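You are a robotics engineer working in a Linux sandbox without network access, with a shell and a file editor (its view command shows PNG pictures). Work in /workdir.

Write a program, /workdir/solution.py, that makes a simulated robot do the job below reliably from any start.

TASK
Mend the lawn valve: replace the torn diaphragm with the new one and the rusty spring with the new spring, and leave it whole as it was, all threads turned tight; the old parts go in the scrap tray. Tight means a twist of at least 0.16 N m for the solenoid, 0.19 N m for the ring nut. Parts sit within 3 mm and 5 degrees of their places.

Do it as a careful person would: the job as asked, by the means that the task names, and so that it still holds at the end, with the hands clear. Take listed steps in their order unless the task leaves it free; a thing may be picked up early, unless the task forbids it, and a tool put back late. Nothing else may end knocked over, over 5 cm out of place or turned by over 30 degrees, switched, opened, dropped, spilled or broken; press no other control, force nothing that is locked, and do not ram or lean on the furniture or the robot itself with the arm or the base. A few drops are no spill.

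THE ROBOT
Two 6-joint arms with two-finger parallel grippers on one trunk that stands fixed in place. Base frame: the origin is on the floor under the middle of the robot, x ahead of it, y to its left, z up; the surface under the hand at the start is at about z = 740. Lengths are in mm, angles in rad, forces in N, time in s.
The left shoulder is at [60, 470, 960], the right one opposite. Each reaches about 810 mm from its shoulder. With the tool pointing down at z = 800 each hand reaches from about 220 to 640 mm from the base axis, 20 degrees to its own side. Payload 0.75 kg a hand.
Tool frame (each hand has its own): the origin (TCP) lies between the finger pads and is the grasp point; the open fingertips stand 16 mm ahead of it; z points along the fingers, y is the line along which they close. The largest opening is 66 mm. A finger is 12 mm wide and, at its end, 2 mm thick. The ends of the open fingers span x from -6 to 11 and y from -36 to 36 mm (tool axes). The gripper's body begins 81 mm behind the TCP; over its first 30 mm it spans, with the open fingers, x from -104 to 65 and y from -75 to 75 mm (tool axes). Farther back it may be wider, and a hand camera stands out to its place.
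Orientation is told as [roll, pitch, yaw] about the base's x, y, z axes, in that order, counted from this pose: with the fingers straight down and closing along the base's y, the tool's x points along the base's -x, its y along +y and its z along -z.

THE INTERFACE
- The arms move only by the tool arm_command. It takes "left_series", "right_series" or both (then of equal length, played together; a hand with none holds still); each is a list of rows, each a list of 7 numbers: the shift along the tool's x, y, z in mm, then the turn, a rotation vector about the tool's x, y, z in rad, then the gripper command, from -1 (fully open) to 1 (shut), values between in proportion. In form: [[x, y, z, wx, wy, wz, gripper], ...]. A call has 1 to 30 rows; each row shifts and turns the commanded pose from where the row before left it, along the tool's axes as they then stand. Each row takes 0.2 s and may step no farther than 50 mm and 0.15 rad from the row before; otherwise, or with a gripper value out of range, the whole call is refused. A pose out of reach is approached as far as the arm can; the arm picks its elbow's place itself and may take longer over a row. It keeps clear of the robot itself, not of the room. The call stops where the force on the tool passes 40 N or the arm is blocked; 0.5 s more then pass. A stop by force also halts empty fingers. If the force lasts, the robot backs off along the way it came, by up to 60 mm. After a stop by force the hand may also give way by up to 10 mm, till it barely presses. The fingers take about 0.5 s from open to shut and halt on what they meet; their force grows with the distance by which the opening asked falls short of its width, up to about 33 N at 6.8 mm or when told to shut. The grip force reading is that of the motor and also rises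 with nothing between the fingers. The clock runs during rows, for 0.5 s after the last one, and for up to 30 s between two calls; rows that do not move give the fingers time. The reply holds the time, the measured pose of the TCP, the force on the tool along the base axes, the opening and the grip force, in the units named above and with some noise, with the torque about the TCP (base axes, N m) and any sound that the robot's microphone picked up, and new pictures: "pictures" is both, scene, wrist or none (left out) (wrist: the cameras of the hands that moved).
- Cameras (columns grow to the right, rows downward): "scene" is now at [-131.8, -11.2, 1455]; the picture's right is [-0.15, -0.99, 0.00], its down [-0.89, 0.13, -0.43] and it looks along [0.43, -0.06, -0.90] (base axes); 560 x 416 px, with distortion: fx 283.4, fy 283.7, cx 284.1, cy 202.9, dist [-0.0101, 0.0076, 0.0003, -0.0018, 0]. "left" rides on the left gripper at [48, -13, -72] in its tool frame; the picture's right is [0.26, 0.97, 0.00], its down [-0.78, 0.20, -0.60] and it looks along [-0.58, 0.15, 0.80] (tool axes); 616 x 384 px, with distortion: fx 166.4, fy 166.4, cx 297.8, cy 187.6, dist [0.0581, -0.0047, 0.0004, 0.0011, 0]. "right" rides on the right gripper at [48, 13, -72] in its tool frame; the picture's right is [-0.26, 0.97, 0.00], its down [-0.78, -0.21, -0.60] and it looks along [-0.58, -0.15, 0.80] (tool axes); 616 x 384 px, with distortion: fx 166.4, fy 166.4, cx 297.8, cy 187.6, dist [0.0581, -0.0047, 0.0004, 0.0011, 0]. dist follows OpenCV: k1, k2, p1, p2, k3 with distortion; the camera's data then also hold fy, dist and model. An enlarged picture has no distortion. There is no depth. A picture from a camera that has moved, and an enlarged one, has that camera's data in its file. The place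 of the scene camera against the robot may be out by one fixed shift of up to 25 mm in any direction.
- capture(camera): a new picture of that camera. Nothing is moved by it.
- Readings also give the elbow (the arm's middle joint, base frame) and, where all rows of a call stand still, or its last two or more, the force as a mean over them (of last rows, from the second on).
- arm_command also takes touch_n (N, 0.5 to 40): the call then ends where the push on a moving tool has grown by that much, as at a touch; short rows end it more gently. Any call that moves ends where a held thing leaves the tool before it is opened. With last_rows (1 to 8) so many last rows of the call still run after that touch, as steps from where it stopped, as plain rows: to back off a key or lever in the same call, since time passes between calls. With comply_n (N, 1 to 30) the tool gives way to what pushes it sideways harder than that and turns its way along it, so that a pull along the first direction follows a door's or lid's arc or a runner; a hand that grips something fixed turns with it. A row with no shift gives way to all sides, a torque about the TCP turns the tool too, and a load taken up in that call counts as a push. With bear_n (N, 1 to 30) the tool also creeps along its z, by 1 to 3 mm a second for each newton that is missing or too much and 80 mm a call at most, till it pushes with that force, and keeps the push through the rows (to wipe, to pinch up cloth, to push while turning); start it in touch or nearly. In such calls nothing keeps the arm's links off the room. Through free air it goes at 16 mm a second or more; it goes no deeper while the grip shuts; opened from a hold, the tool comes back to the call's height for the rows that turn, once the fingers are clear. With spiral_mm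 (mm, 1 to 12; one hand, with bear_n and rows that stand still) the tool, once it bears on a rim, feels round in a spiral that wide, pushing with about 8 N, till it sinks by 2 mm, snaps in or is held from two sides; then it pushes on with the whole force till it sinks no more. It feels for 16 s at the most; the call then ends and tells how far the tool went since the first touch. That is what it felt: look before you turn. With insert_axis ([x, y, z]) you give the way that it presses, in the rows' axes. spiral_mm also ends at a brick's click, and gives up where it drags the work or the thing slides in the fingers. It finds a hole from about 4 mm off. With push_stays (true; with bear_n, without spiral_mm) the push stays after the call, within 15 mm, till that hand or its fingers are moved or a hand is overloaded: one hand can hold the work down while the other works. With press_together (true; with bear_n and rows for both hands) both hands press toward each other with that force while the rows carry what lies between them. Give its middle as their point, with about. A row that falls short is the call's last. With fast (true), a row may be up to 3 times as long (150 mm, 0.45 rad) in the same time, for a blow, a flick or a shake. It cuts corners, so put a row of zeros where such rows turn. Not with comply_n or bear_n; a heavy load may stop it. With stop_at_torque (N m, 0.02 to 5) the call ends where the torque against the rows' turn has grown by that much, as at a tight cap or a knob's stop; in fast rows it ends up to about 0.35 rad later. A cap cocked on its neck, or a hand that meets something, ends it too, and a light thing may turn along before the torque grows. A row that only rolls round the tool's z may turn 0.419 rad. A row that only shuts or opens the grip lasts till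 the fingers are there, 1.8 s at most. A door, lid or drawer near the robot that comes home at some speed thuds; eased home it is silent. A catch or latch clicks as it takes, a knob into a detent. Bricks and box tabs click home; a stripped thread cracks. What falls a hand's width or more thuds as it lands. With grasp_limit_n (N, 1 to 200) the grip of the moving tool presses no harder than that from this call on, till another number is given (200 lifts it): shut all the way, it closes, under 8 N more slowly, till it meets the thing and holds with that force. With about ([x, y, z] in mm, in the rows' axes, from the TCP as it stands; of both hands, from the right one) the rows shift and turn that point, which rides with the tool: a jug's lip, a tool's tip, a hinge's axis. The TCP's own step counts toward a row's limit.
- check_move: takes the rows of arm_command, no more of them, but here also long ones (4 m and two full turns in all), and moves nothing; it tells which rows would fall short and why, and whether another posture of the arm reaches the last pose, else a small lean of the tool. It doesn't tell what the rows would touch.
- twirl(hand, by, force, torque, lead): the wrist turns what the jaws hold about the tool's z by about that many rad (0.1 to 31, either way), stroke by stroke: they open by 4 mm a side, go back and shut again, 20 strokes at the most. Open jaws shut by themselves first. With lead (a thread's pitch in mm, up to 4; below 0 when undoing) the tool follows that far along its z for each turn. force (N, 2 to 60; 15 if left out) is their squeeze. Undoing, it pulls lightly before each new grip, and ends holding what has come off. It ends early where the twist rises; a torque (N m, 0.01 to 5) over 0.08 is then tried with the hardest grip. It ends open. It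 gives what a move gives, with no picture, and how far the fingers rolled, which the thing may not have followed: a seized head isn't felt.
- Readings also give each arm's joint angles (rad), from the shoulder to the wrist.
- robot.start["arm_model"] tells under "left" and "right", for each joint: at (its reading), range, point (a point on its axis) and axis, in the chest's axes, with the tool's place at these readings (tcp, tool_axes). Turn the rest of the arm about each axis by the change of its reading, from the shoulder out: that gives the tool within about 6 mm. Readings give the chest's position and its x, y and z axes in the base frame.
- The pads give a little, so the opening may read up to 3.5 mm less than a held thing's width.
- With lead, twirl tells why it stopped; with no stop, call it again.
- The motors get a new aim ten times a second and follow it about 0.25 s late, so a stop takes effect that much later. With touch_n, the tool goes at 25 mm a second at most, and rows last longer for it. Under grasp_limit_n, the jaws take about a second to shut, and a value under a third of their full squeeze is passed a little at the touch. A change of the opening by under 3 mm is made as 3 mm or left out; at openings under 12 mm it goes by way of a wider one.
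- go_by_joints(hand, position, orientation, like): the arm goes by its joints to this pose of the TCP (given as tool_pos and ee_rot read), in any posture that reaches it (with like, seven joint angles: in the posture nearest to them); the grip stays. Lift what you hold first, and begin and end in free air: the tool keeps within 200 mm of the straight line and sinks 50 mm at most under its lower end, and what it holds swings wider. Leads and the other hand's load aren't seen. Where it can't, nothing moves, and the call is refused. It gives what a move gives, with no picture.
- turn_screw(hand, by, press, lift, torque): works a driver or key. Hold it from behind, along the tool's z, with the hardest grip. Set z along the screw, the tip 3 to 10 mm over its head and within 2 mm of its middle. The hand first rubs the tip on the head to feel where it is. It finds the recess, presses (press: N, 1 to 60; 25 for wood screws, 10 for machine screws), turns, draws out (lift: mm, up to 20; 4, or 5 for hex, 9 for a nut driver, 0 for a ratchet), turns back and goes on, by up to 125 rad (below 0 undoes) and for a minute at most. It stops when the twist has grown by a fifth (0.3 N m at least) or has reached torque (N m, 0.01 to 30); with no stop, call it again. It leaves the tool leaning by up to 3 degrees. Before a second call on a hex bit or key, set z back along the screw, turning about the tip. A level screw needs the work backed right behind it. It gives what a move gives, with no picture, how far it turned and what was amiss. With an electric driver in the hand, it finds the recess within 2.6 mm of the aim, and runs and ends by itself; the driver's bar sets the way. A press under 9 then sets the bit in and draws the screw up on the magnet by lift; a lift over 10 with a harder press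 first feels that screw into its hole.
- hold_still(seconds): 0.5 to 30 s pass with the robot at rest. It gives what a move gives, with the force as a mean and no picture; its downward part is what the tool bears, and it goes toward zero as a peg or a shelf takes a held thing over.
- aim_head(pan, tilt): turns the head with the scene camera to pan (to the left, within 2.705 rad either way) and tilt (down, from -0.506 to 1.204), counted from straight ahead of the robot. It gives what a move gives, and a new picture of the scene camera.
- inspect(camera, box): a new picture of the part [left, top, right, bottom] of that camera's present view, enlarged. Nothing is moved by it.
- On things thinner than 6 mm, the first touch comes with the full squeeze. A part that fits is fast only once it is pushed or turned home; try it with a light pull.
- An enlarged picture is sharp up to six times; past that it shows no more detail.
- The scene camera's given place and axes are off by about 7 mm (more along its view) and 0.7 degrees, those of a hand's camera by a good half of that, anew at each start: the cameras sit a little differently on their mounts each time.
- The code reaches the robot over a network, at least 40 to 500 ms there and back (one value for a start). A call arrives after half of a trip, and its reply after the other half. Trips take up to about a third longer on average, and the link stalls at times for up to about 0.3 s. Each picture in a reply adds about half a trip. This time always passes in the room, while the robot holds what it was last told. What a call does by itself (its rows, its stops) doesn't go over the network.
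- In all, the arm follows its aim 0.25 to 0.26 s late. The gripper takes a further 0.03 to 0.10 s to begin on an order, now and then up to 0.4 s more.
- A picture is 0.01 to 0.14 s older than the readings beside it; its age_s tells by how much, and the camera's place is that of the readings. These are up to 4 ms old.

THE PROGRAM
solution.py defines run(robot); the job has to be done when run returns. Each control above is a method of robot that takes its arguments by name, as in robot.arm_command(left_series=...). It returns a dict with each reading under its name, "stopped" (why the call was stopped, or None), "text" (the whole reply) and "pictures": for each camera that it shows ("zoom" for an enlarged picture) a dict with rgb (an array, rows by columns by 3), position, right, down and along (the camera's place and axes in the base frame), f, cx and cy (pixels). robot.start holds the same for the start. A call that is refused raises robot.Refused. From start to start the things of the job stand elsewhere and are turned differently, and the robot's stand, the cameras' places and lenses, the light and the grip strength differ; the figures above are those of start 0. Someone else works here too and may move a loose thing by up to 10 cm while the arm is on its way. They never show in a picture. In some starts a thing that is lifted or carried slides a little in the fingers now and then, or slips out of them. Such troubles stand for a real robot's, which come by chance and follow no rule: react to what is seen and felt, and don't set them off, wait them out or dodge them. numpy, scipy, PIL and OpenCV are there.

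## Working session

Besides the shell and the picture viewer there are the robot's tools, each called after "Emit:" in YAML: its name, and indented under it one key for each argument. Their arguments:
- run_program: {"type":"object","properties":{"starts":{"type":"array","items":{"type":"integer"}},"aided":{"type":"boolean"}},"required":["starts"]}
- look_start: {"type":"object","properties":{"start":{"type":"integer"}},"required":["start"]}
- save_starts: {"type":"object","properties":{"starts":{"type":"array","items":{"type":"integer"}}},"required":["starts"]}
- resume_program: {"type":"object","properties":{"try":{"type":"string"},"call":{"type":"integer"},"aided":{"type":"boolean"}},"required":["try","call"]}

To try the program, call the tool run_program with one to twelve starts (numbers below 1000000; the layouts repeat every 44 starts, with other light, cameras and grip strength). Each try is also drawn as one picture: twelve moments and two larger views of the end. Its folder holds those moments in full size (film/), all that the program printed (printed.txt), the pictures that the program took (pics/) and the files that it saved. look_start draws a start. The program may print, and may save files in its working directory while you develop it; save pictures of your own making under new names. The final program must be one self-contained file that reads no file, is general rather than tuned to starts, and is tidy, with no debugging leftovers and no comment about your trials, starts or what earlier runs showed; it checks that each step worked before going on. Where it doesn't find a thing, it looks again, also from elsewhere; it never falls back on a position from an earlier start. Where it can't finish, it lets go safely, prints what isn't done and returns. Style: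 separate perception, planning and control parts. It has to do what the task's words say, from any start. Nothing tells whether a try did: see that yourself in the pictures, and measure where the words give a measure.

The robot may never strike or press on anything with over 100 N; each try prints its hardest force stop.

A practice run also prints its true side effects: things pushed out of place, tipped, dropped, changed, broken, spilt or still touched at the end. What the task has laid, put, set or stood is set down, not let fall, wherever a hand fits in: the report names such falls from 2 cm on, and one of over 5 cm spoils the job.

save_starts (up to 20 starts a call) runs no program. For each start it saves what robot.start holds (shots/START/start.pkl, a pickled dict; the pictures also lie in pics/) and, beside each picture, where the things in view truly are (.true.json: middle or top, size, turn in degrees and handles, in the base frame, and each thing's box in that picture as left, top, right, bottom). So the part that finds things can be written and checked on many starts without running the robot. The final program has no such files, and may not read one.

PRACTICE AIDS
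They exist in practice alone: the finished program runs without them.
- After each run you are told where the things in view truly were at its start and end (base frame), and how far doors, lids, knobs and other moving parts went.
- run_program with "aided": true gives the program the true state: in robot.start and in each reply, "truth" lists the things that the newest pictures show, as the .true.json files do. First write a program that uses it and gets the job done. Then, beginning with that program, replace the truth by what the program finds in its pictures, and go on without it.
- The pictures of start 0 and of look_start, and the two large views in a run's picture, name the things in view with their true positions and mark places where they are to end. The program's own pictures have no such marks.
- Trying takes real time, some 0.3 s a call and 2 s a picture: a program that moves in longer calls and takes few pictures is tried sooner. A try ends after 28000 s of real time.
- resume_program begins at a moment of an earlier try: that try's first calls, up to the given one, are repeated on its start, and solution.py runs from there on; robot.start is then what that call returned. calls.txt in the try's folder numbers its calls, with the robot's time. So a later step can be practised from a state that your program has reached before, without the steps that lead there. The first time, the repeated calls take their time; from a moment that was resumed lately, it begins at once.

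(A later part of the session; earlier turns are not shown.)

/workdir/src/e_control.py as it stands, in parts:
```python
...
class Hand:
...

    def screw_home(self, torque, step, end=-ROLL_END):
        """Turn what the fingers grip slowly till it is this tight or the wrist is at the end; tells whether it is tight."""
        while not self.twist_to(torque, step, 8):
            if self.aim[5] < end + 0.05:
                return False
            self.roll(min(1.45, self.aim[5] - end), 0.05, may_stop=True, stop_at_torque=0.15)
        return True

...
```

```bash
cd /workdir; for s in $(seq 412 423); do echo -n "$s: "; grep -E "screw_home|twist_to|seat_nut_anew|SOUND" runs/060_start$s/log.txt | sed -E 's/^\[[ 0-9]+\] *//; s/ w .*//; s/screw_home/sh/' | tr '\n' '|'; echo; done; for r in 419 421; do echo == $r; grep -v plug runs/060_start$r/log.txt | grep -B4 -A12 "slipped" | cut -c1-170; done
```

```text
412: sh True 12 calls Mz 0.63|sh True 4 calls Mz 0.56|twist_to True 1 calls Mz 0.63 turned 0.2 deg|
413: sh True 12 calls Mz 0.61|sh True 2 calls Mz 0.5|twist_to True 18 calls Mz 0.51 turned 5.1 deg|
414: sh True 12 calls Mz 0.6|sh True 2 calls Mz 0.48|twist_to True 2 calls Mz 0.57 turned 0.3 deg|
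415: sh True 12 calls Mz 0.66|sh True 4 calls Mz 0.43|twist_to True 12 calls Mz 0.62 turned 3.4 deg|
416: sh True 12 calls Mz 0.61|sh True 4 calls Mz 0.54|twist_to True 3 calls Mz 0.53 turned 0.8 deg|
417: sh True 11 calls Mz 0.61|sh False 17 calls Mz 0.07|> seat_nut_anew|sh True 12 calls Mz 0.74|sh True 3 calls Mz 0.41|twist_to True 2 calls Mz 0.65 turned 0.3 deg|
418: sh True 12 calls Mz 0.66|sh True 4 calls Mz 0.41|twist_to True 16 calls Mz 0.52 turned 4.8 deg|
419: sh True 12 calls Mz 0.61|sh True 3 calls Mz 0.55|twist_to True 2 calls Mz 0.51 turned 0.5 deg|
420: sh True 13 calls Mz 0.73|sh True 3 calls Mz 0.45|twist_to True 3 calls Mz 0.58 turned 0.6 deg|
421: sh True 11 calls Mz 0.61|sh True 3 calls Mz 0.45|twist_to True 14 calls Mz 0.52 turned 3.8 deg|
422: sh True 12 calls Mz 0.69|sh True 4 calls Mz 0.52|twist_to True 2 calls Mz 0.54 turned 0.4 deg|
423: sh True 11 calls Mz 0.64|sh True 3 calls Mz 0.42|twist_to True 1 calls Mz 0.55 turned 0.4 deg|
== 419
[ 324  423]  plate [428.3 -26.3 743.2] d [-0.6 -0.3] yaw 90.8 share 1.00 82 T[430, -32, 775] y-89.0 t0
[ 325  423]  fit_held new diaphragm pinch [ 0.8 -0.1 12.6] d [-0. -0. -0.] lean -0.0 was -0.0 share 0.96 83 w 11.7 T[429, -30, 919] y59.0 t4
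[ 327  426]  plate [428.9 -26.5 743.2] d [ 0.5 -0.2] yaw 90.8 share 1.00 56 T[430, -32, 775] y-89.0 t0
[ 328  427]  STOPPED arm_command stopped in row 1 (right hand): the held thing left the tool; the commanded pose is now the measured one
[ 328  427]  TROUBLE in settle the new diaphragm slipped out of the fingers
[ 331  431] > find_in_valve new diaphragm
[ 333  433]  plate [428.9 -26.2 743.2] d [0.  0.3] yaw 90.8 share 1.00 52 T[430, -32, 775] y-89.0 t0
[ 336  435]  seated new diaphragm miss [-0.2  0.1 -1.2] t1 share 1.00 96 look True T[430, -32, 810] y59.0 t0 T[430, -32, 775] y-89.0 t0
[ 336  435] === stash 7 at call 336
[ 336  435] #### step 7 put in the new spring
[ 336  435] > pick new spring right
[ 339  441]  grasp left (array([342.4, 326.3, 767. ]), 'tilt', array([-0. , -0.2]), 'roll 0.1') cost 0.01 3 checks
[ 343  449]  MOVED new spring [338.0, 324.0, 751.0] [287.0, 358.0, 751.0] last seen at 342
[ 346  451]  fit_part new spring 2 [329.5 346.9 819.5] d [-11.1  19.8  65. ] tilt [-0.2 -0.2] share 0.19 89 T[287, 358, 751] y-101.0 t0
[ 346  451] > lookouts 
[ 352  457] fit_part new spring 1 [763.8 191.8 760.5] d [ 5.8 -4.2  5.8] tilt [ 82.3 -21.5] share 0.38 64 T[287, 358, 751] y-101.0 t0
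[ 353  457] fit_part new spring 1 [ 302.4 -145.9  762.5] d [  8.4 -11.9   7.8] tilt [-67.7  33.7] share 0.41 29 T[287, 358, 751] y-101.0 t0
== 421
[ 312  395]  > lookouts 
[ 315  399] > set_down right  
[ 319  403]  fit_held torn diaphragm pinch [-0.   0.  13.9] d [-1.4  0.2  0.7] lean -0.9 was -2.2 share 0.31 80 w 7.9 T[411, -230, 754] y156.0 t0
[ 320  404]  STOPPED arm_command stopped in row 1 (right hand): the held thing left the tool; the commanded pose is now the measured one
[ 320  404]  TROUBLE in settle the torn diaphragm slipped out of the fingers
[ 323  408] > lookouts 
[ 328  412] fit_part torn diaphragm 1 [ 405.6 -228.4  752.8] d [1.6 1.6 2.1] tilt [-0.   0.1] share 0.93 132 T[411, -230, 754] y156.0 t0
[ 328  412] === stash 6 at call 328
[ 328  412] #### step 6 put in the new diaphragm
[ 328  412] > pick new diaphragm left
[ 330  415]  grasp left (array([433.9, 242.2, 764.6]), 'tilt', array([ 0.1, -0.3]), 'roll -0.1') cost 0.01 2 checks
[ 337  425]  fit_part new diaphragm 2 [434.5 244.3 749.9] d [ 2.2  0.9 -0.7] tilt [ 0.1 -0.5] share 0.76 254 T[434, 243, 750] y-5.0 t0
[ 340  431]  gripped left [433.6 242.5 764. ] tilt [ 0.1 -0.1] w 11.7 11.0 F [-2.4  1.2 -0.3] M [-0.07, -0.08, -0.03] lag [  2 -15  -9   2  -4   3] q6 -0.08
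[ 343  434]  fit_held new diaphragm pinch [-0.1  0.2 11.9] d [-0.4  0.2  0.8] lean -0.2 was 0.3 share 0.86 77 w 11.6 T[431, 244, 914] y-5.0 t0
[ 343  434] > insert new diaphragm
[ 345  436]  plate [424.   86.3 741.2] d [-0.6  0.6] yaw 40.4 share 1.00 84 T[424, 84, 775] y-143.0 t0
[ 346  436]  fit_held new diaphragm pinch [ 0.1  0.1 11.6] d [ 0.2 -0.1 -0.3] lean -0.0 was -0.2 share 0.99 79 w 11.6 T[426, 86, 919] y-19.0 t1
```

```bash
cd /workdir && for s in 413 415 418 421 414 423; do echo -n "$s: "; grep -E "seated bonnet" runs/060_start$s/log.txt | sed -E 's/.*look True (T\[[^]]*\] y[-0-9.]+).*/\1/' | tr '\n' '|'; echo; done; grep -v plug runs/060_start417/log.txt | grep -B7 -A3 TROUBLE | cut -c1-170
```

```text
413: T[485, 79, 823] y-93.0|T[485, 79, 823] y-94.0|
415: T[382, 23, 823] y-67.0|T[382, 23, 823] y-68.0|
418: T[419, 20, 823] y-101.0|T[419, 20, 823] y-102.0|
421: T[424, 85, 823] y-143.0|T[424, 84, 823] y-144.0|
414: T[488, 102, 823] y-82.0|T[489, 102, 823] y-83.0|
423: T[434, -56, 823] y-120.0|T[434, -56, 823] y-121.0|
[ 458  547]  fit_part bonnet 2 [368.1 626.8 777.6] d [-1.8 -1.8 -0.7] tilt [0.1 0. ] share 0.97 226 T[368, 624, 759] y-59.0 t0
[ 465  555]  gripped left [369.9 628.2 798.1] tilt [0.3 0.1] w 26.7 32.9 F [-1.9 -0.3 -0.4] M [0.05, -0.1, -0.05] lag [  2 -15  -7   3  -2   7] q6 0.15
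[ 468  558]  fit_held bonnet pinch [ 1.   0.2 13.4] d [-1.3  0.2  1.4] lean -0.5 was -0.0 share 0.96 102 w 26.7 T[365, 623, 895] y-59.0 t0
[ 468  558] > insert bonnet
[ 470  562]  plate [481.  197.  741.8] d [-0.7 -0.3] yaw 106.3 share 1.00 80 T[482, 200, 775] y-72.0 t0
[ 471  562]  fit_held bonnet pinch [ 0.7  0.3 14.2] d [-0.2  0.1  0.8] lean -1.2 was -0.5 share 0.94 102 w 26.7 T[479, 200, 888] y-78.0 t0
[ 473  563]  plate [481.4 197.7 741.8] d [0.4 0.8] yaw 106.3 share 1.00 83 T[482, 200, 775] y-72.0 t0
[ 491  580]  TROUBLE in settle the left hand did not get within [-1.   0.8  0.9] mm of its place
[ 493  582] > insert bonnet
[ 495  583]  plate [481.  197.4 741.8] d [-0.4 -0.3] yaw 106.3 share 1.00 80 T[482, 200, 775] y-72.0 t0
[ 496  583]  fit_held bonnet pinch [ 0.7  0.3 14.5] d [-0.   0.   0.2] lean -1.6 was -1.2 share 0.94 102 w 26.7 T[481, 200, 885] y-78.0 t1
```

```bash
cd /workdir && cat src/*.py > solution.py && python3 -c "import solution" && diff -r src dev/src_060 -x __pycache__; grep -nE "open\(|pickle|truth|runs/|start [0-9]|trial|debug" solution.py; grep -nE "#" solution.py | cut -c1-170
```

```text
11:# ======================================================================== geometry
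12:# Lengths are in mm, angles in rad.
121:# ======================================================================== perception: pictures and edge fitting
123:# Colour weights whose sum falls where an edge is crossed outward; ANY takes whatever contrast there is.
406:# ======================================================================== perception: what the things look like
407:# Each shape maps the eye's place, in the thing's own axes (origin: middle of its foot, z up), to the edges it shows.
409:FINGER_MIDDLE = 2.6      # the fingertips' middle along the tool's x
437:PLATE = np.array([100.0, 55.0, 8.0])     # half length, half width, thickness
497:WOOD = np.array([200.0, 177.0, 130.0])     # the bench's colour under white light
552:# tint: picks out its colour, which it has within patch mm of its axis and on the ring (radius, height) that mark gives;
553:# pinch: the height at which it is gripped; width: what the grip then reads; opening, force: of the fingers for it;
554:# seat, entry: its foot's height in the valve, and where it first meets the valve; tilts: how else than upright it can lie.
568:STEMS = {OLD_DIAPHRAGM: stem_shape(ANY), NEW_DIAPHRAGM: stem_shape(BLUE)}     # all that shows of them in the valve
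571:NUT_THREAD = 19.7      # how far the nut turns from the start of its thread to its seat
579:# ======================================================================== perception: finding things
798:# ======================================================================== control: one arm with its hand and camera
801:DECK = block([-400, -720, 0], [DECK_EDGE, 720, 830])     # the robot's own body
802:PAD = np.array([2.0, 0.0, 11.0])                         # the point of the tool that a grip is centred on
803:Hold = namedtuple('Hold', 'part pose')             # a part in the fingers, with its pose in the tool's axes
908:    # How far a joint's aim has to turn back before the joint follows, and how far it may lead the joint.
911:    SPARE_REACH = 20.0     # nearer than this to its full stretch the arm cannot be steered finely
912:    ROLL_END = 2.75        # of the wrist's strokes
925:        self.twist = np.zeros(2)       # error of the read orientation about the forearm and the wrist's pitch axis
926:        self.shift = np.zeros(3)       # error of the read place
927:        self.gains = np.ones(3)        # these undo the camera's colour cast
932:    # ---- state
979:    # ---- reach
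1024:    # ---- moving
1164:    # ---- seeing
1214:# ======================================================================== planning: grasps, releases and free places
1216:UPRIGHT_REACH = 575.0     # from the shoulder, with the tool pointing straight down at the bench
1218:LEANS = (0.0, -0.2, 0.2, -0.35, 0.35, -0.5, 0.5, -0.7, 0.7, -0.9)     # of the tool against a part's axis; below 0 the camera dips
1229:        self.places = {}      # of the loose parts whose place is known
1230:        self.hints = {}       # where to look first for the others
1231:        self.spoilt = []      # places where setting down has failed
1232:        self.mistaken = []    # parts, each with a place where something else has been taken for it
1233:        self.undone = 0.0     # how far the ring nut is turned back from its seat
1234:        self.facing = {}      # the tool's yaw when each part last left it
1357:                if part is BONNET:     # gripped as it was left, it goes back facing as it did
1435:# ======================================================================== control: the job
1440:# The twist to be read at the wrist (N m): well over what is asked, since the reading includes the joint's friction.
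1443:SOLENOID_HOME = 0.5     # more than its thread's drag takes, so that it is on its seat
1451:        self.out = list(self.hands)       # the hands that are over the bench
1464:    # ---- getting about
1491:    # ---- looking for things
1571:    # ---- getting its bearings
1668:    # ---- at the valve
1785:    # ---- picking up and setting down
1929:    # ---- the steps: each does the next thing that is needed, and tells whether it is complete
2044:    # ---- when things go wrong
```

Emit:
run_program:
  starts: [424,425,426,427,428,429,430,431,432,433,434,435]
  aided: false

```text
start 424: the program ran to its end; ended at 726 s after 533 calls; force stops 0; side effects: none; picture: runs/061_start424/film.png
truly, at the start (base frame, mm): lawn valve body middle [349.0, 121.0, 775.0], turned -109.0 degrees; new diaphragm middle [377.0, 309.0, 754.0], turned -41.0 degrees; new spring middle [448.0, 404.0, 751.0], turned 2.0 degrees; valve bonnet middle [349.0, 121.0, 823.0], turned -109.0 degrees; solenoid middle [349.0, 121.0, 856.0], turned -109.0 degrees; ring nut middle [349.0, 121.0, 810.0], turned -109.0 degrees; scrap top [275.0, -276.0, 744.0], turned -88.0 degrees; diffuser middle [210.0, -100.0, 752.0], turned -79.0 degrees; leaflet middle [655.0, 51.0, 873.0], turned -100.0 degrees; valve spares board middle [269.0, 358.0, 744.0], turned -56.0 degrees; scrap tray middle [275.0, -276.0, 754.0], turned -88.0 degrees
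truly, at the end (base frame, mm): lawn valve body middle [349.0, 121.0, 775.0], turned -109.0 degrees; valve bonnet middle [349.0, 121.0, 823.0], turned -102.0 degrees; solenoid middle [349.0, 121.0, 856.0], turned -102.0 degrees; ring nut middle [349.0, 121.0, 810.0], turned 12.0 degrees; torn diaphragm middle [285.0, -276.0, 754.0], turned 168.0 degrees; rusty spring middle [265.0, -308.0, 755.0], turned 173.0 degrees; scrap top [276.0, -275.0, 744.0], turned -88.0 degrees; diffuser middle [410.0, -420.0, 752.0], turned -4.0 degrees; valve spares board middle [269.0, 358.0, 744.0], turned -56.0 degrees; carbon mini cartridge middle [530.0, -460.0, 783.0], turned 10.0 degrees; scrap tray middle [276.0, -275.0, 754.0], turned -88.0 degrees
The valve is mended and the old parts are in the scrap tray.

start 425: the program ran to its end; ended at 734 s after 612 calls; force stops 0; side effects: none; picture: runs/061_start425/film.png
truly, at the start (base frame, mm): lawn valve body middle [462.0, 27.0, 775.0], turned -81.0 degrees; new diaphragm middle [460.0, 309.0, 758.0], turned -12.0 degrees; new spring middle [372.0, 393.0, 751.0], turned -10.0 degrees; valve bonnet middle [462.0, 27.0, 823.0], turned -81.0 degrees; solenoid middle [462.0, 27.0, 856.0], turned -81.0 degrees; ring nut middle [462.0, 27.0, 810.0], turned -81.0 degrees; scrap top [499.0, -333.0, 744.0], turned -75.0 degrees; diffuser middle [360.0, -150.0, 752.0], turned -79.0 degrees; valve spares board middle [509.0, 371.0, 744.0], turned -87.0 degrees; scrap tray middle [499.0, -333.0, 754.0], turned -75.0 degrees
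truly, at the end (base frame, mm): lawn valve body middle [436.0, 53.0, 775.0], turned -81.0 degrees; valve bonnet middle [436.0, 53.0, 823.0], turned -82.0 degrees; solenoid middle [436.0, 53.0, 856.0], turned -82.0 degrees; ring nut middle [436.0, 53.0, 810.0], turned 40.0 degrees; torn diaphragm middle [496.0, -301.0, 754.0], turned 164.0 degrees; rusty spring middle [500.0, -363.0, 755.0], turned 170.0 degrees; scrap top [500.0, -332.0, 744.0], turned -75.0 degrees; valve spares board middle [509.0, 371.0, 744.0], turned -87.0 degrees; scrap tray middle [500.0, -332.0, 754.0], turned -75.0 degrees; diffuser middle [560.0, -470.0, 752.0], turned -4.0 degrees; diffuser middle [360.0, -150.0, 752.0], turned -79.0 degrees; carbon mini cartridge middle [680.0, -510.0, 783.0], turned 10.0 degrees
The valve is mended and the old parts are in the scrap tray.

start 426: the program ran to its end; ended at 678 s after 589 calls; force stops 0; side effects: none; picture: runs/061_start426/film.png
truly, at the start (base frame, mm): lawn valve body middle [488.0, 124.0, 775.0], turned -32.0 degrees; new diaphragm middle [496.0, 350.0, 756.0], turned 95.0 degrees; new spring middle [357.0, 394.0, 750.0], turned 71.0 degrees; valve bonnet middle [488.0, 124.0, 823.0], turned -32.0 degrees; solenoid middle [488.0, 124.0, 856.0], turned -32.0 degrees; ring nut middle [488.0, 124.0, 810.0], turned -32.0 degrees; scrap top [383.0, -281.0, 744.0], turned -77.0 degrees; diffuser middle [310.0, -100.0, 752.0], turned -79.0 degrees; scrap tray middle [383.0, -281.0, 754.0], turned -77.0 degrees; diffuser middle [510.0, -420.0, 752.0], turned -4.0 degrees
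truly, at the end (base frame, mm): lawn valve body middle [488.0, 124.0, 775.0], turned -32.0 degrees; new diaphragm middle [488.0, 124.0, 810.0], turned -1.0 degrees; new spring middle [540.0, 234.0, 750.0], turned -31.0 degrees; valve bonnet middle [304.0, 167.0, 759.0], turned 44.0 degrees; solenoid middle [304.0, 167.0, 792.0], turned 44.0 degrees; ring nut middle [304.0, 168.0, 750.0], turned -140.0 degrees; torn diaphragm middle [361.0, -250.0, 754.0], turned 6.0 degrees; rusty spring middle [381.0, -312.0, 755.0], turned -3.0 degrees; scrap top [382.0, -276.0, 744.0], turned -78.0 degrees; valve spares board middle [438.0, 429.0, 744.0], turned -110.0 degrees; diffuser middle [510.0, -420.0, 752.0], turned -4.0 degrees; scrap tray middle [382.0, -276.0, 754.0], turned -78.0 degrees; carbon mini cartridge middle [630.0, -460.0, 783.0], turned 10.0 degrees; diffuser middle [310.0, -100.0, 752.0], turned -79.0 degrees
Trying again: something is in the way of the left hand.
Not done: put in the new spring (it does not come to an end); put the bonnet back; screw the ring nut tight; turn the solenoid tight; check the closed valve.

start 427: the program ran to its end; ended at 787 s after 707 calls; force stops 0; side effects: none; picture: runs/061_start427/film.png
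truly, at the start (base frame, mm): lawn valve body middle [414.0, 37.0, 775.0], turned -123.0 degrees; new diaphragm middle [231.0, 259.0, 750.0], turned 96.0 degrees; new spring middle [262.0, 381.0, 751.0], turned 118.0 degrees; valve bonnet middle [414.0, 37.0, 823.0], turned -123.0 degrees; solenoid middle [414.0, 37.0, 856.0], turned -123.0 degrees; ring nut middle [414.0, 37.0, 810.0], turned -123.0 degrees; scrap top [430.0, -242.0, 744.0], turned -92.0 degrees; diffuser middle [260.0, -100.0, 752.0], turned -79.0 degrees; scrap tray middle [430.0, -242.0, 754.0], turned -92.0 degrees; valve spares board middle [389.0, 317.0, 744.0], turned -107.0 degrees; leaflet middle [687.0, 71.0, 873.0], turned -90.0 degrees; diffuser middle [460.0, -420.0, 752.0], turned -4.0 degrees
truly, at the end (base frame, mm): lawn valve body middle [414.0, 37.0, 775.0], turned -123.0 degrees; new diaphragm middle [413.0, 37.0, 809.0], turned -112.0 degrees; new spring middle [413.0, 38.0, 815.0], turned 77.0 degrees; valve bonnet middle [414.0, 37.0, 823.0], turned -142.0 degrees; solenoid middle [414.0, 37.0, 856.0], turned -142.0 degrees; ring nut middle [414.0, 37.0, 810.0], turned -21.0 degrees; torn diaphragm middle [417.0, -210.0, 754.0], turned 149.0 degrees; rusty spring middle [423.0, -273.0, 755.0], turned 173.0 degrees; scrap top [433.0, -240.0, 744.0], turned -92.0 degrees; diffuser middle [460.0, -420.0, 752.0], turned -4.0 degrees; valve spares board middle [389.0, 317.0, 744.0], turned -107.0 degrees; carbon mini cartridge middle [580.0, -460.0, 783.0], turned 10.0 degrees; scrap tray middle [433.0, -240.0, 754.0], turned -92.0 degrees
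The valve is mended and the old parts are in the scrap tray.

start 428: the program ran to its end; ended at 707 s after 648 calls; force stops 0; side effects: none; picture: runs/061_start428/film.png
truly, at the start (base frame, mm): lawn valve body middle [387.0, 67.0, 775.0], turned -40.0 degrees; new diaphragm middle [279.0, 413.0, 756.0], turned -126.0 degrees; new spring middle [388.0, 297.0, 751.0], turned -140.0 degrees; valve bonnet middle [387.0, 67.0, 823.0], turned -40.0 degrees; solenoid middle [387.0, 67.0, 856.0], turned -40.0 degrees; ring nut middle [387.0, 67.0, 810.0], turned -40.0 degrees; scrap top [369.0, -186.0, 744.0], turned -52.0 degrees; diffuser middle [210.0, -50.0, 752.0], turned -79.0 degrees; scrap tray middle [369.0, -186.0, 754.0], turned -52.0 degrees; leaflet middle [653.0, 83.0, 873.0], turned -91.0 degrees; valve spares board middle [346.0, 442.0, 744.0], turned -52.0 degrees; diffuser middle [410.0, -370.0, 752.0], turned -4.0 degrees
truly, at the end (base frame, mm): lawn valve body middle [386.0, 68.0, 775.0], turned -40.0 degrees; new diaphragm middle [385.0, 68.0, 809.0], turned 144.0 degrees; new spring middle [386.0, 68.0, 815.0], turned 128.0 degrees; valve bonnet middle [386.0, 68.0, 823.0], turned -29.0 degrees; solenoid middle [386.0, 68.0, 856.0], turned -29.0 degrees; ring nut middle [386.0, 68.0, 810.0], turned 71.0 degrees; torn diaphragm middle [341.0, -166.0, 754.0], turned 3.0 degrees; rusty spring middle [383.0, -218.0, 755.0], turned 4.0 degrees; scrap top [370.0, -184.0, 744.0], turned -52.0 degrees; valve spares board middle [346.0, 442.0, 744.0], turned -52.0 degrees; diffuser middle [410.0, -370.0, 752.0], turned -4.0 degrees; carbon mini cartridge middle [530.0, -410.0, 783.0], turned 10.0 degrees; scrap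 tray middle [370.0, -184.0, 754.0], turned -52.0 degrees
Trying again: the bonnet slipped out of the fingers.
The valve is mended and the old parts are in the scrap tray.

start 429: the program ran to its end; ended at 650 s after 550 calls; force stops 0; side effects: none; picture: runs/061_start429/film.png
truly, at the start (base frame, mm): lawn valve body middle [303.0, 41.0, 775.0], turned -96.0 degrees; new diaphragm middle [251.0, 325.0, 750.0], turned 137.0 degrees; new spring middle [300.0, 212.0, 751.0], turned -22.0 degrees; valve bonnet middle [303.0, 41.0, 823.0], turned -96.0 degrees; solenoid middle [303.0, 41.0, 856.0], turned -96.0 degrees; ring nut middle [303.0, 41.0, 810.0], turned -96.0 degrees; scrap top [425.0, -317.0, 744.0], turned -110.0 degrees; diffuser middle [260.0, -150.0, 752.0], turned -79.0 degrees; valve spares board middle [401.0, 371.0, 744.0], turned -82.0 degrees; leaflet middle [681.0, -4.0, 873.0], turned -99.0 degrees; scrap tray middle [425.0, -317.0, 754.0], turned -110.0 degrees
truly, at the end (base frame, mm): lawn valve body middle [303.0, 41.0, 775.0], turned -96.0 degrees; new diaphragm middle [302.0, 42.0, 809.0], turned -163.0 degrees; new spring middle [302.0, 42.0, 815.0], turned 19.0 degrees; valve bonnet middle [303.0, 41.0, 823.0], turned -102.0 degrees; solenoid middle [303.0, 41.0, 856.0], turned -102.0 degrees; ring nut middle [303.0, 41.0, 810.0], turned 14.0 degrees; torn diaphragm middle [433.0, -289.0, 754.0], turned 148.0 degrees; rusty spring middle [408.0, -342.0, 755.0], turned 125.0 degrees; scrap top [426.0, -317.0, 744.0], turned -110.0 degrees; diffuser middle [460.0, -470.0, 752.0], turned -4.0 degrees; valve spares board middle [401.0, 371.0, 744.0], turned -82.0 degrees; scrap tray middle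 [426.0, -317.0, 754.0], turned -110.0 degrees; carbon mini cartridge middle [580.0, -510.0, 783.0], turned 10.0 degrees; diffuser middle [260.0, -150.0, 752.0], turned -79.0 degrees
The valve is mended and the old parts are in the scrap tray.

start 430: the program ran to its end; ended at 768 s after 686 calls; force stops 0; side effects: none; picture: runs/061_start430/film.png
truly, at the start (base frame, mm): lawn valve body middle [457.0, 96.0, 775.0], turned -74.0 degrees; new diaphragm middle [266.0, 253.0, 750.0], turned -19.0 degrees; new spring middle [366.0, 424.0, 760.0], turned 120.0 degrees; valve bonnet middle [457.0, 96.0, 823.0], turned -74.0 degrees; solenoid middle [457.0, 96.0, 856.0], turned -74.0 degrees; ring nut middle [457.0, 96.0, 810.0], turned -74.0 degrees; scrap top [410.0, -215.0, 744.0], turned -63.0 degrees; diffuser middle [260.0, -100.0, 752.0], turned -79.0 degrees; valve spares board middle [361.0, 407.0, 744.0], turned -62.0 degrees; scrap tray middle [410.0, -215.0, 754.0], turned -63.0 degrees; leaflet middle [707.0, 20.0, 873.0], turned -85.0 degrees
truly, at the end (base frame, mm): lawn valve body middle [457.0, 96.0, 775.0], turned -74.0 degrees; new spring middle [456.0, 95.0, 815.0], turned 159.0 degrees; valve bonnet middle [457.0, 96.0, 823.0], turned -80.0 degrees; solenoid middle [457.0, 96.0, 856.0], turned -80.0 degrees; ring nut middle [457.0, 96.0, 810.0], turned 38.0 degrees; torn diaphragm middle [390.0, -184.0, 754.0], turned 135.0 degrees; rusty spring middle [419.0, -238.0, 755.0], turned 177.0 degrees; scrap top [417.0, -210.0, 744.0], turned -63.0 degrees; valve spares board middle [361.0, 407.0, 744.0], turned -62.0 degrees; diffuser middle [460.0, -420.0, 752.0], turned -4.0 degrees; carbon mini cartridge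 middle [580.0, -460.0, 783.0], turned 10.0 degrees; scrap tray middle [417.0, -210.0, 754.0], turned -63.0 degrees
Trying again: the new spring does not go in.
The valve is mended and the old parts are in the scrap tray.

start 431: the program ran to its end; ended at 731 s after 584 calls; force stops 0; side effects: none; picture: runs/061_start431/film.png
truly, at the start (base frame, mm): lawn valve body middle [447.0, -93.0, 775.0], turned -134.0 degrees; new diaphragm middle [265.0, 273.0, 758.0], turned 83.0 degrees; new spring middle [322.0, 279.0, 760.0], turned -157.0 degrees; valve bonnet middle [447.0, -93.0, 823.0], turned -134.0 degrees; solenoid middle [447.0, -93.0, 856.0], turned -134.0 degrees; ring nut middle [447.0, -93.0, 810.0], turned -134.0 degrees; scrap top [423.0, -314.0, 744.0], turned -99.0 degrees; diffuser middle [260.0, -200.0, 752.0], turned -79.0 degrees; valve spares board middle [320.0, 275.0, 744.0], turned -77.0 degrees; scrap tray middle [423.0, -314.0, 754.0], turned -99.0 degrees; leaflet middle [704.0, -31.0, 873.0], turned -94.0 degrees; diffuser middle [460.0, -520.0, 752.0], turned -4.0 degrees
truly, at the end (base frame, mm): lawn valve body middle [446.0, -93.0, 775.0], turned -134.0 degrees; new diaphragm middle [447.0, -93.0, 809.0], turned -42.0 degrees; new spring middle [447.0, -93.0, 815.0], turned 75.0 degrees; valve bonnet middle [447.0, -93.0, 823.0], turned -140.0 degrees; solenoid middle [447.0, -93.0, 856.0], turned -140.0 degrees; ring nut middle [446.0, -93.0, 810.0], turned -17.0 degrees; torn diaphragm middle [412.0, -279.0, 754.0], turned -62.0 degrees; rusty spring middle [412.0, -341.0, 755.0], turned -78.0 degrees; scrap top [426.0, -313.0, 744.0], turned -99.0 degrees; diffuser middle [460.0, -520.0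, 752.0], turned -4.0 degrees; valve spares board middle [320.0, 275.0, 744.0], turned -77.0 degrees; scrap tray middle [426.0, -313.0, 754.0], turned -99.0 degrees; carbon mini cartridge middle [580.0, -560.0, 783.0], turned 10.0 degrees; diffuser middle [260.0, -200.0, 752.0], turned -79.0 degrees
The valve is mended and the old parts are in the scrap tray.

start 432: the program ran to its end; ended at 701 s after 596 calls; force stops 0; side effects: none; picture: runs/061_start432/film.png
truly, at the start (base frame, mm): lawn valve body middle [481.0, 78.0, 775.0], turned -45.0 degrees; new diaphragm middle [546.0, 255.0, 750.0], turned -104.0 degrees; new spring middle [327.0, 289.0, 751.0], turned -73.0 degrees; valve bonnet middle [481.0, 78.0, 823.0], turned -45.0 degrees; solenoid middle [481.0, 78.0, 856.0], turned -45.0 degrees; ring nut middle [481.0, 78.0, 810.0], turned -45.0 degrees; scrap top [403.0, -339.0, 744.0], turned -86.0 degrees; diffuser middle [310.0, -150.0, 752.0], turned -79.0 degrees; valve spares board middle [435.0, 318.0, 744.0], turned -87.0 degrees; scrap tray middle [403.0, -339.0, 754.0], turned -86.0 degrees
truly, at the end (base frame, mm): lawn valve body middle [481.0, 78.0, 775.0], turned -45.0 degrees; new spring middle [481.0, 78.0, 815.0], turned 118.0 degrees; valve bonnet middle [481.0, 78.0, 823.0], turned -41.0 degrees; solenoid middle [481.0, 78.0, 856.0], turned -41.0 degrees; ring nut middle [481.0, 78.0, 810.0], turned 57.0 degrees; torn diaphragm middle [390.0, -307.0, 754.0], turned -164.0 degrees; rusty spring middle [396.0, -370.0, 755.0], turned 145.0 degrees; scrap top [406.0, -338.0, 744.0], turned -86.0 degrees; scrap tray middle [406.0, -338.0, 754.0], turned -86.0 degrees; diffuser middle [510.0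, -470.0, 752.0], turned -4.0 degrees; valve spares board middle [435.0, 318.0, 744.0], turned -87.0 degrees; carbon mini cartridge middle [630.0, -510.0, 783.0], turned 10.0 degrees; diffuser middle [310.0, -150.0, 752.0], turned -79.0 degrees
The valve is mended and the old parts are in the scrap tray.

start 433: the program ran to its end; ended at 820 s after 630 calls; force stops 0; side effects: none; picture: runs/061_start433/film.png
truly, at the start (base frame, mm): lawn valve body middle [447.0, 24.0, 775.0], turned -76.0 degrees; new diaphragm middle [301.0, 373.0, 758.0], turned -37.0 degrees; new spring middle [512.0, 476.0, 751.0], turned 164.0 degrees; valve bonnet middle [447.0, 24.0, 823.0], turned -76.0 degrees; solenoid middle [447.0, 24.0, 856.0], turned -76.0 degrees; ring nut middle [447.0, 24.0, 810.0], turned -76.0 degrees; scrap top [417.0, -231.0, 744.0], turned -101.0 degrees; valve spares board middle [337.0, 374.0, 744.0], turned -108.0 degrees; diffuser middle [310.0, -50.0, 752.0], turned -79.0 degrees; scrap tray middle [417.0, -231.0, 754.0], turned -101.0 degrees; leaflet middle [755.0, 77.0, 873.0], turned -89.0 degrees
truly, at the end (base frame, mm): lawn valve body middle [430.0, 46.0, 775.0], turned -76.0 degrees; new diaphragm middle [430.0, 47.0, 809.0], turned -6.0 degrees; valve bonnet middle [429.0, 46.0, 823.0], turned -73.0 degrees; solenoid middle [429.0, 46.0, 856.0], turned -73.0 degrees; ring nut middle [430.0, 46.0, 810.0], turned 43.0 degrees; torn diaphragm middle [401.0, -200.0, 754.0], turned 154.0 degrees; rusty spring middle [407.0, -263.0, 755.0], turned 153.0 degrees; scrap top [419.0, -233.0, 744.0], turned -101.0 degrees; valve spares board middle [337.0, 374.0, 744.0], turned -108.0 degrees; diffuser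 middle [510.0, -370.0, 752.0], turned -4.0 degrees; scrap tray middle [419.0, -233.0, 754.0], turned -101.0 degrees; carbon mini cartridge middle [630.0, -410.0, 783.0], turned 10.0 degrees
The valve is mended and the old parts are in the scrap tray.

start 434: the program ran to its end; ended at 718 s after 589 calls; force stops 0; side effects: none; picture: runs/061_start434/film.png
truly, at the start (base frame, mm): lawn valve body middle [436.0, 87.0, 775.0], turned -54.0 degrees; new diaphragm middle [394.0, 292.0, 758.0], turned -95.0 degrees; new spring middle [517.0, 332.0, 751.0], turned 85.0 degrees; valve bonnet middle [436.0, 87.0, 823.0], turned -54.0 degrees; solenoid middle [436.0, 87.0, 856.0], turned -54.0 degrees; ring nut middle [436.0, 87.0, 810.0], turned -54.0 degrees; scrap top [381.0, -310.0, 744.0], turned -55.0 degrees; diffuser middle [260.0, -150.0, 752.0], turned -79.0 degrees; scrap tray middle [381.0, -310.0, 754.0], turned -55.0 degrees; valve spares board middle [380.0, 352.0, 744.0], turned -85.0 degrees; leaflet middle [689.0, 1.0, 873.0], turned -98.0 degrees
truly, at the end (base frame, mm): lawn valve body middle [437.0, 87.0, 775.0], turned -54.0 degrees; new diaphragm middle [437.0, 87.0, 809.0], turned -37.0 degrees; valve bonnet middle [436.0, 87.0, 823.0], turned -55.0 degrees; solenoid middle [436.0, 87.0, 856.0], turned -55.0 degrees; ring nut middle [437.0, 87.0, 810.0], turned 64.0 degrees; torn diaphragm middle [390.0, -339.0, 754.0], turned 172.0 degrees; rusty spring middle [354.0, -288.0, 755.0], turned -177.0 degrees; scrap top [381.0, -309.0, 744.0], turned -55.0 degrees; diffuser middle [460.0, -470.0, 752.0], turned -4.0 degrees; valve spares board middle [380.0, 352.0, 744.0], turned -85.0 degrees; scrap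 tray middle [381.0, -309.0, 754.0], turned -55.0 degrees; carbon mini cartridge middle [580.0, -510.0, 783.0], turned 10.0 degrees; diffuser middle [260.0, -150.0, 752.0], turned -79.0 degrees
The valve is mended and the old parts are in the scrap tray.

start 435: the program ran to its end; ended at 615 s after 572 calls; force stops 0; side effects: none; picture: runs/061_start435/film.png
truly, at the start (base frame, mm): lawn valve body middle [286.0, 91.0, 775.0], turned -131.0 degrees; new diaphragm middle [432.0, 434.0, 754.0], turned 29.0 degrees; new spring middle [354.0, 347.0, 760.0], turned -9.0 degrees; valve bonnet middle [286.0, 91.0, 823.0], turned -131.0 degrees; solenoid middle [286.0, 91.0, 856.0], turned -131.0 degrees; ring nut middle [286.0, 91.0, 810.0], turned -131.0 degrees; scrap top [328.0, -267.0, 744.0], turned -116.0 degrees; diffuser middle [210.0, -100.0, 752.0], turned -79.0 degrees; scrap tray middle [328.0, -267.0, 754.0], turned -116.0 degrees; leaflet middle [637.0, 42.0, 873.0], turned -110.0 degrees; valve spares board middle [336.0, 425.0, 744.0], turned -118.0 degrees; diffuser middle [410.0, -420.0, 752.0], turned -4.0 degrees
truly, at the end (base frame, mm): lawn valve body middle [285.0, 91.0, 775.0], turned -131.0 degrees; valve bonnet middle [285.0, 91.0, 823.0], turned -137.0 degrees; solenoid middle [285.0, 91.0, 856.0], turned -137.0 degrees; ring nut middle [285.0, 91.0, 810.0], turned -28.0 degrees; torn diaphragm middle [336.0, -231.0, 754.0], turned 167.0 degrees; rusty spring middle [314.0, -288.0, 755.0], turned 114.0 degrees; scrap top [332.0, -265.0, 744.0], turned -116.0 degrees; valve spares board middle [335.0, 425.0, 744.0], turned -118.0 degrees; diffuser middle [410.0, -420.0, 752.0], turned -4.0 degrees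; carbon mini cartridge middle [530.0, -460.0, 783.0], turned 10.0 degrees; scrap tray middle [332.0, -265.0, 754.0], turned -116.0 degrees
The valve is mended and the old parts are in the scrap tray.
```

```bash
cd /workdir; python3 - <<'EOF'
L=[l.split() for l in open('runs/061_start426/calls.txt')]
last=0
out=[]
for l in L:
    n,t,name=int(l[0]),float(l[1]),l[3]
    if n>=340: out.append(f'{n}:{name[:3]}{t-last:.1f}')
    last=t
print(' '.join(out))
EOF
ls runs/061_start426/pics | grep png | awk -F_ '$1>370' | tr '\n' ' '
```

```text
340:arm1.8 341:ins0.1 342:arm2.1 343:arm0.8 344:arm1.0 345:arm0.9 346:arm0.8 347:arm0.9 348:arm0.8 349:arm0.8 350:arm2.2 351:arm1.5 352:arm1.7 353:ins0.1 354:arm3.8 355:ins0.1 356:ins0.2 357:arm1.7 358:ins0.2 359:arm1.1 360:arm1.0 361:arm0.9 362:arm0.8 363:arm0.8 364:arm1.1 365:arm0.8 366:arm0.8 367:arm0.9 368:arm0.8 369:arm1.0 370:arm0.9 371:arm0.8 372:arm0.8 373:arm0.9 374:arm1.0 375:arm1.4 376:arm1.3 377:arm0.9 378:ins0.1 379:ins0.2 380:arm1.7 381:ins0.2 382:che0.3 383:arm1.2 384:go_0.9 385:arm2.5 386:che0.1 387:arm4.0 388:ins0.1 389:arm1.7 390:ins0.2 391:arm2.4 392:go_0.9 393:arm1.2 394:arm0.8 395:cap0.2 396:ins0.3 397:che0.5 398:go_0.8 399:arm2.2 400:che0.2 401:arm4.0 402:ins0.2 403:arm1.6 404:ins0.2 405:arm1.8 406:arm1.1 407:arm0.8 408:arm0.8 409:arm0.9 410:arm0.8 411:arm2.0 412:go_0.9 413:arm0.8 414:go_0.9 415:arm2.2 416:arm0.9 417:cap0.1 418:ins0.4 419:che0.4 420:go_0.9 421:arm2.1 422:che0.2 423:arm3.8 424:ins0.1 425:arm1.7 426:ins0.1 427:che1.0 428:che0.2 429:arm3.8 430:ins0.1 431:arm1.7 432:ins0.1 433:che1.1 434:che0.1 435:arm3.9 436:ins0.2 437:arm1.6 438:ins0.2 439:che0.9 440:che0.2 441:arm4.0 442:ins0.1 443:arm1.7 444:ins0.1 445:che1.0 446:che0.1 447:arm4.1 448:ins0.1 449:arm1.7 450:ins0.1 451:che1.0 452:che0.1 453:arm3.9 454:ins0.1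 455:arm1.7 456:ins0.1 457:che1.1 458:che0.1 459:arm3.8 460:ins0.2 461:arm1.6 462:ins0.2 463:che1.0 464:che0.1 465:arm4.1 466:ins0.1 467:arm1.7 468:ins0.1 469:che1.0 470:che0.1 471:arm3.9 472:ins0.1 473:arm1.7 474:ins0.1 475:che1.0 476:che0.1 477:arm4.0 478:ins0.2 479:arm1.7 480:ins0.1 481:che1.0 482:che0.1 483:arm4.1 484:ins0.1 485:arm1.7 486:ins0.1 487:che1.0 488:che0.2 489:arm3.8 490:ins0.2 491:arm1.7 492:ins0.1 493:che1.0 494:che0.1 495:arm3.9 496:ins0.1 497:arm1.8 498:ins0.1 499:che1.0 500:che0.1 501:arm4.1 502:ins0.1 503:arm1.8 504:ins0.1 505:che1.0 506:che0.2 507:arm3.8 508:ins0.2 509:arm1.7 510:ins0.1 511:che1.0 512:che0.1 513:arm4.1 514:ins0.3 515:arm1.7 516:ins0.1 517:che1.0 518:che0.2 519:arm3.8 520:ins0.1 521:arm1.7 522:ins0.2 523:che0.9 524:che0.2 525:arm4.0 526:ins0.1 527:arm1.7 528:ins0.1 529:che1.0 530:che0.2 531:arm3.8 532:ins0.1 533:arm1.7 534:ins0.2 535:che1.0 536:che0.1 537:arm4.1 538:ins0.1 539:arm1.7 540:ins0.1 541:che1.1 542:che0.1 543:arm4.1 544:ins0.1 545:arm1.9 546:ins0.1 547:arm2.0 548:arm1.3 549:arm0.8 550:arm0.9 551:arm0.9 552:arm0.8 553:arm0.8 554:arm0.9 555:arm0.8 556:arm0.9 557:arm0.8 558:arm0.8 559:arm0.9 560:arm0.8 561:arm0.9 562:arm0.8 563:arm1.8 564:arm1.3 565:arm1.6 566:ins0.2 567:che0.5 568:arm4.2 569:arm1.7 570:ins0.1 571:arm1.3 572:arm0.8 573:arm1.2 574:arm0.8 575:arm1.0 576:arm0.9 577:arm0.8 578:arm0.8 579:arm0.9 580:arm0.8 581:arm0.9 582:arm0.8 583:arm1.4 584:arm1.5 585:arm1.2 586:arm1.6 587:go_0.9 588:go_0.9 589:arm3.8
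371_zoom.png 379_zoom.png 381_zoom.png 394_zoom.png 396_zoom.png 397_zoom.png 399_zoom.png 420_zoom.png 421_zoom.png 423_zoom.png 430_zoom.png 432_zoom.png 437_left.png 438_zoom.png 445_zoom.png 447_zoom.png 460_left.png 461_zoom.png 468_zoom.png 470_zoom.png 474_zoom.png 476_zoom.png 480_zoom.png 482_zoom.png 487_zoom.png 489_zoom.png 493_zoom.png 495_zoom.png 499_zoom.png 501_zoom.png 505_zoom.png 507_zoom.png 512_zoom.png 514_zoom.png 518_zoom.png 520_zoom.png 524_zoom.png 526_zoom.png 530_zoom.png 532_zoom.png 536_zoom.png 539_zoom.png 543_zoom.png 545_zoom.png 549_zoom.png 551_zoom.png 555_zoom.png 557_zoom.png 561_zoom.png 564_zoom.png 568_zoom.png 570_zoom.png 574_zoom.png 576_zoom.png 580_zoom.png 582_zoom.png 586_zoom.png 588_zoom.png 593_zoom.png 595_zoom.png 615_zoom.png 619_zoom.png 
```

```bash
cd /workdir && P=runs/061_start426/pics; python3 mont.py view/m426.png 4 0.55 $P/430_zoom.png $P/432_zoom.png $P/438_zoom.png $P/445_zoom.png $P/447_zoom.png $P/461_zoom.png $P/468_zoom.png $P/470_zoom.png $P/474_zoom.png $P/476_zoom.png $P/480_zoom.png $P/482_zoom.png $P/593_zoom.png $P/595_zoom.png $P/615_zoom.png $P/619_zoom.png; python3 -c "
from PIL import Image; print(Image.open('view/m426.png').size)"; cat src/d_find.py | sed -n 1,219p | grep -n "def " 
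```

```text
(1352, 844)
8:    def __init__(self, level, cell):
13:    def seen(self, view):
16:    def lay(self, view, tint, unseen=0.0):
23:    def cells(self, places):
27:    def distance_from(self, mask):
30:    def offsets(self, reach):
35:    def stands_out(layer, inside, around):
39:    def peaks(self, score, least, spacing):
45:def white_balance(views, place):
58:def oblongs(view, tint, size, level):
71:def patches(views, part, level):
80:def best_of(fits):
84:def fit_fingers(view, tool, width):
91:def borne_out(view, found, *pieces):
97:def fit_freely(view, shape, start):
103:def fit_whole_valve(view, guess):
114:def fit_plate(view, guess, reach):
116:    def levelled(pose):
127:def middle_of(part, pose):
131:def lowest(part, pose):
135:def grounded(view, part, pose, level):
141:def suited(views, part, pose, in_valve=False):
148:def coil_likeness(view, middle):
154:def fit_part(views, part, guess, reach, in_valve=False):
172:def has_look(view, part, pose, close=False):
183:def is_convincing(view, part, found):
189:def fit_in_valve(views, part, guess):
197:def is_seated(part, pose, seat):
202:def fit_held(view, part, held, width):
```

View /workdir/view/m426.png

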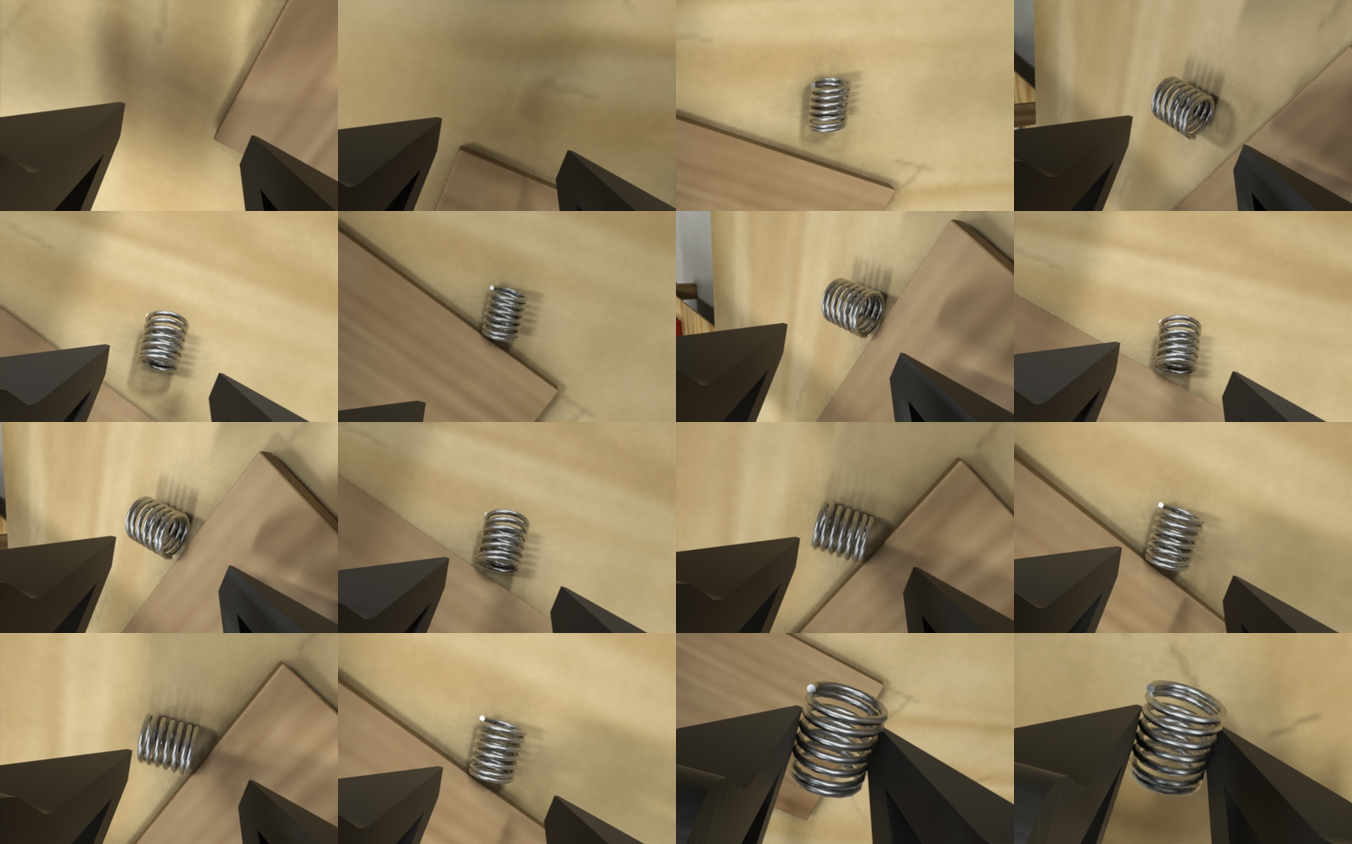

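```bash
cd /workdir && sed -n 125,219p src/d_find.py; ./build.sh dev/r2.py
```

```text
def middle_of(part, pose):
    return pose.at(UP * part.height / 2)


def lowest(part, pose):
    return min(pose.p[2], pose.at(UP * part.height)[2]) - part.radius * np.sin(pose.tilt)


def grounded(view, part, pose, level):
    """A pose seen in one picture, moved along the line of sight till the part rests on the bench or on a board."""
    sight, height = pose.p - view.camera.p, lowest(part, pose) - level
    return pose.shifted(sight * (np.clip(height, 0, 9) - height) / sight[2])


def suited(views, part, pose, in_valve=False):
    """The pictures and the shape by which a part shows best; the new spring mirrors whatever is round it."""
    if part is NEW_SPRING:
        views = [(view.glints if in_valve else view.wires)(middle_of(part, pose)) for view in views]
    return views, STEMS.get(part, part.shape) if in_valve else part.shape


def coil_likeness(view, middle):
    """Near 1 where a bright coil lies clear on wood, near 0 on other things."""
    inside, around, wires = view.around(middle, 3, 7), view.around(middle, 20, 26), view.wires(middle)
    return (wires.sample(inside).mean() - wires.sample(around).mean()) / 255 * warm(view.sample(around)).mean()


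def fit_part(views, part, guess, reach, in_valve=False):
    """The pose of a part that lies within reach of a guess: as guessed, upright, or in any way that it can lie."""
    (views, shape), middle = suited(views, part, guess, in_valve), middle_of(part, guess)
    others = [tipped(tilt, toward) for tilt in part.tilts for toward in np.arange(7) * 2 * np.pi / 7]
    best = Fit(guess, 0.0, 0)
    for attitude in [guess.R] + [np.eye(3)] * (guess.tilt > 0.05) + others:
        laid = Pose(middle - attitude[:, 2] * part.height / 2, attitude)
        starts = [slide(views[0], shape, laid, reach)] + ([triangulate(views, shape, laid, reach)] if views[1:] else [])
        found = best_of(fit(views, shape, start, (4, 2, 1.2, 0.8), 6.0, 0.15) for start in starts)
        if found.pose.tilt < 0.1:
            found = fit(views, shape, Pose(middle_of(part, found.pose) - UP * part.height / 2), (1.5, 0.8), 6.0, 0.01)
        if found.count >= 25 and found.share > best.share + (0.06 if best.pose.tilt < 0.1 else 0):
            best = found
        if best.share > 0.85:
            break
    return best


def has_look(view, part, pose, close=False):
    """Whether what has been fitted has the part's colour, or the new spring's wires."""
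    middle = middle_of(part, pose)
    if part is NEW_SPRING and close:
        return view.wires(middle).sample(view.around(middle, 7, 9)).mean() > 0.7 * 255
    if part is NEW_SPRING:
        return coil_likeness(view, middle) > 0.45
    pixels = view.project(pose.at(ring_edge(*part.mark, ANY).points))
    return view.sample(pixels, part.tint(view.smooth).astype(np.float32)).mean() > 0.3


def is_convincing(view, part, found):
    """The new spring's outline is vague but its wires are telling; the torn diaphragm's colour tells least."""
    share, count = {NEW_SPRING: (0.35, 50), OLD_DIAPHRAGM: (0.67, 70)}.get(part, (0.6, 0))
    return found.share > share and found.count >= count and has_look(view, part, found.pose)


def fit_in_valve(views, part, guess):
    """The pose of a part that is upright in the valve at about this place, or else lies awry on it."""
    shown, shape = suited(views, part, guess, True)
    lean = 0.1 if part in SPRINGS else 0.01
    found = best_of(fit(shown, shape, guess.shifted(UP * rise), (4, 2, 1.2, 0.8), 4.0, lean) for rise in (0, 5))
    return found if found.share > 0.6 else best_of([found, fit_part(views, part, guess.shifted(UP * 6), 16, True)])


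def is_seated(part, pose, seat):
    miss = middle_of(part, pose) - middle_of(part, seat)
    return norm(miss[:2]) < 2.7 and -3.5 < miss[2] < 1.3 and pose.tilt < 0.2


def fit_held(view, part, held, width):
    """A held part's pose in the tool's axes; the fingers keep it midway between them.

    One picture hardly tells a spring's depth and lean, so these are left as they were unless it is seen to have slid."""
    (view,), shape = suited([view.in_axes_of(view.tool)], part, held)
    shape = squashed(shape, (width + 0.9) / STEM_WIDTH) if part in DIAPHRAGMS else shape
    give = 0.25 if part in SPRINGS else 1.0
    found = fit([view], shape, held, (2.5, 1.5, 0.8), (1.5, 0.3, give), (0.01, 0.04 * give))
    if found.share < 0.7:
        for lean in (0, -0.2, 0.2):
            start = held @ Pose(UP * part.pinch, turn([0, lean, 0])) @ Pose(-UP * part.pinch)
            other = fit([view], shape, slide(view, shape, start, 10), (4, 2, 1.2, 0.8), (4, 1, 4), (0.02, 0.2))
            pinch = other.pose.at(UP * part.pinch)
            sight = unit(pinch - view.camera.p)
            plausible = abs(pinch[1]) < 1.5 and (pinch - held.at(UP * part.pinch)) @ sight > -10 * give
            if plausible and other.share > max(found.share + 0.15, 0.62):
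                found = other
    return found
```

Emit:
run_program:
  starts: [426]
  aided: true

```text
start 426: the simulator could not run this start; take another
```

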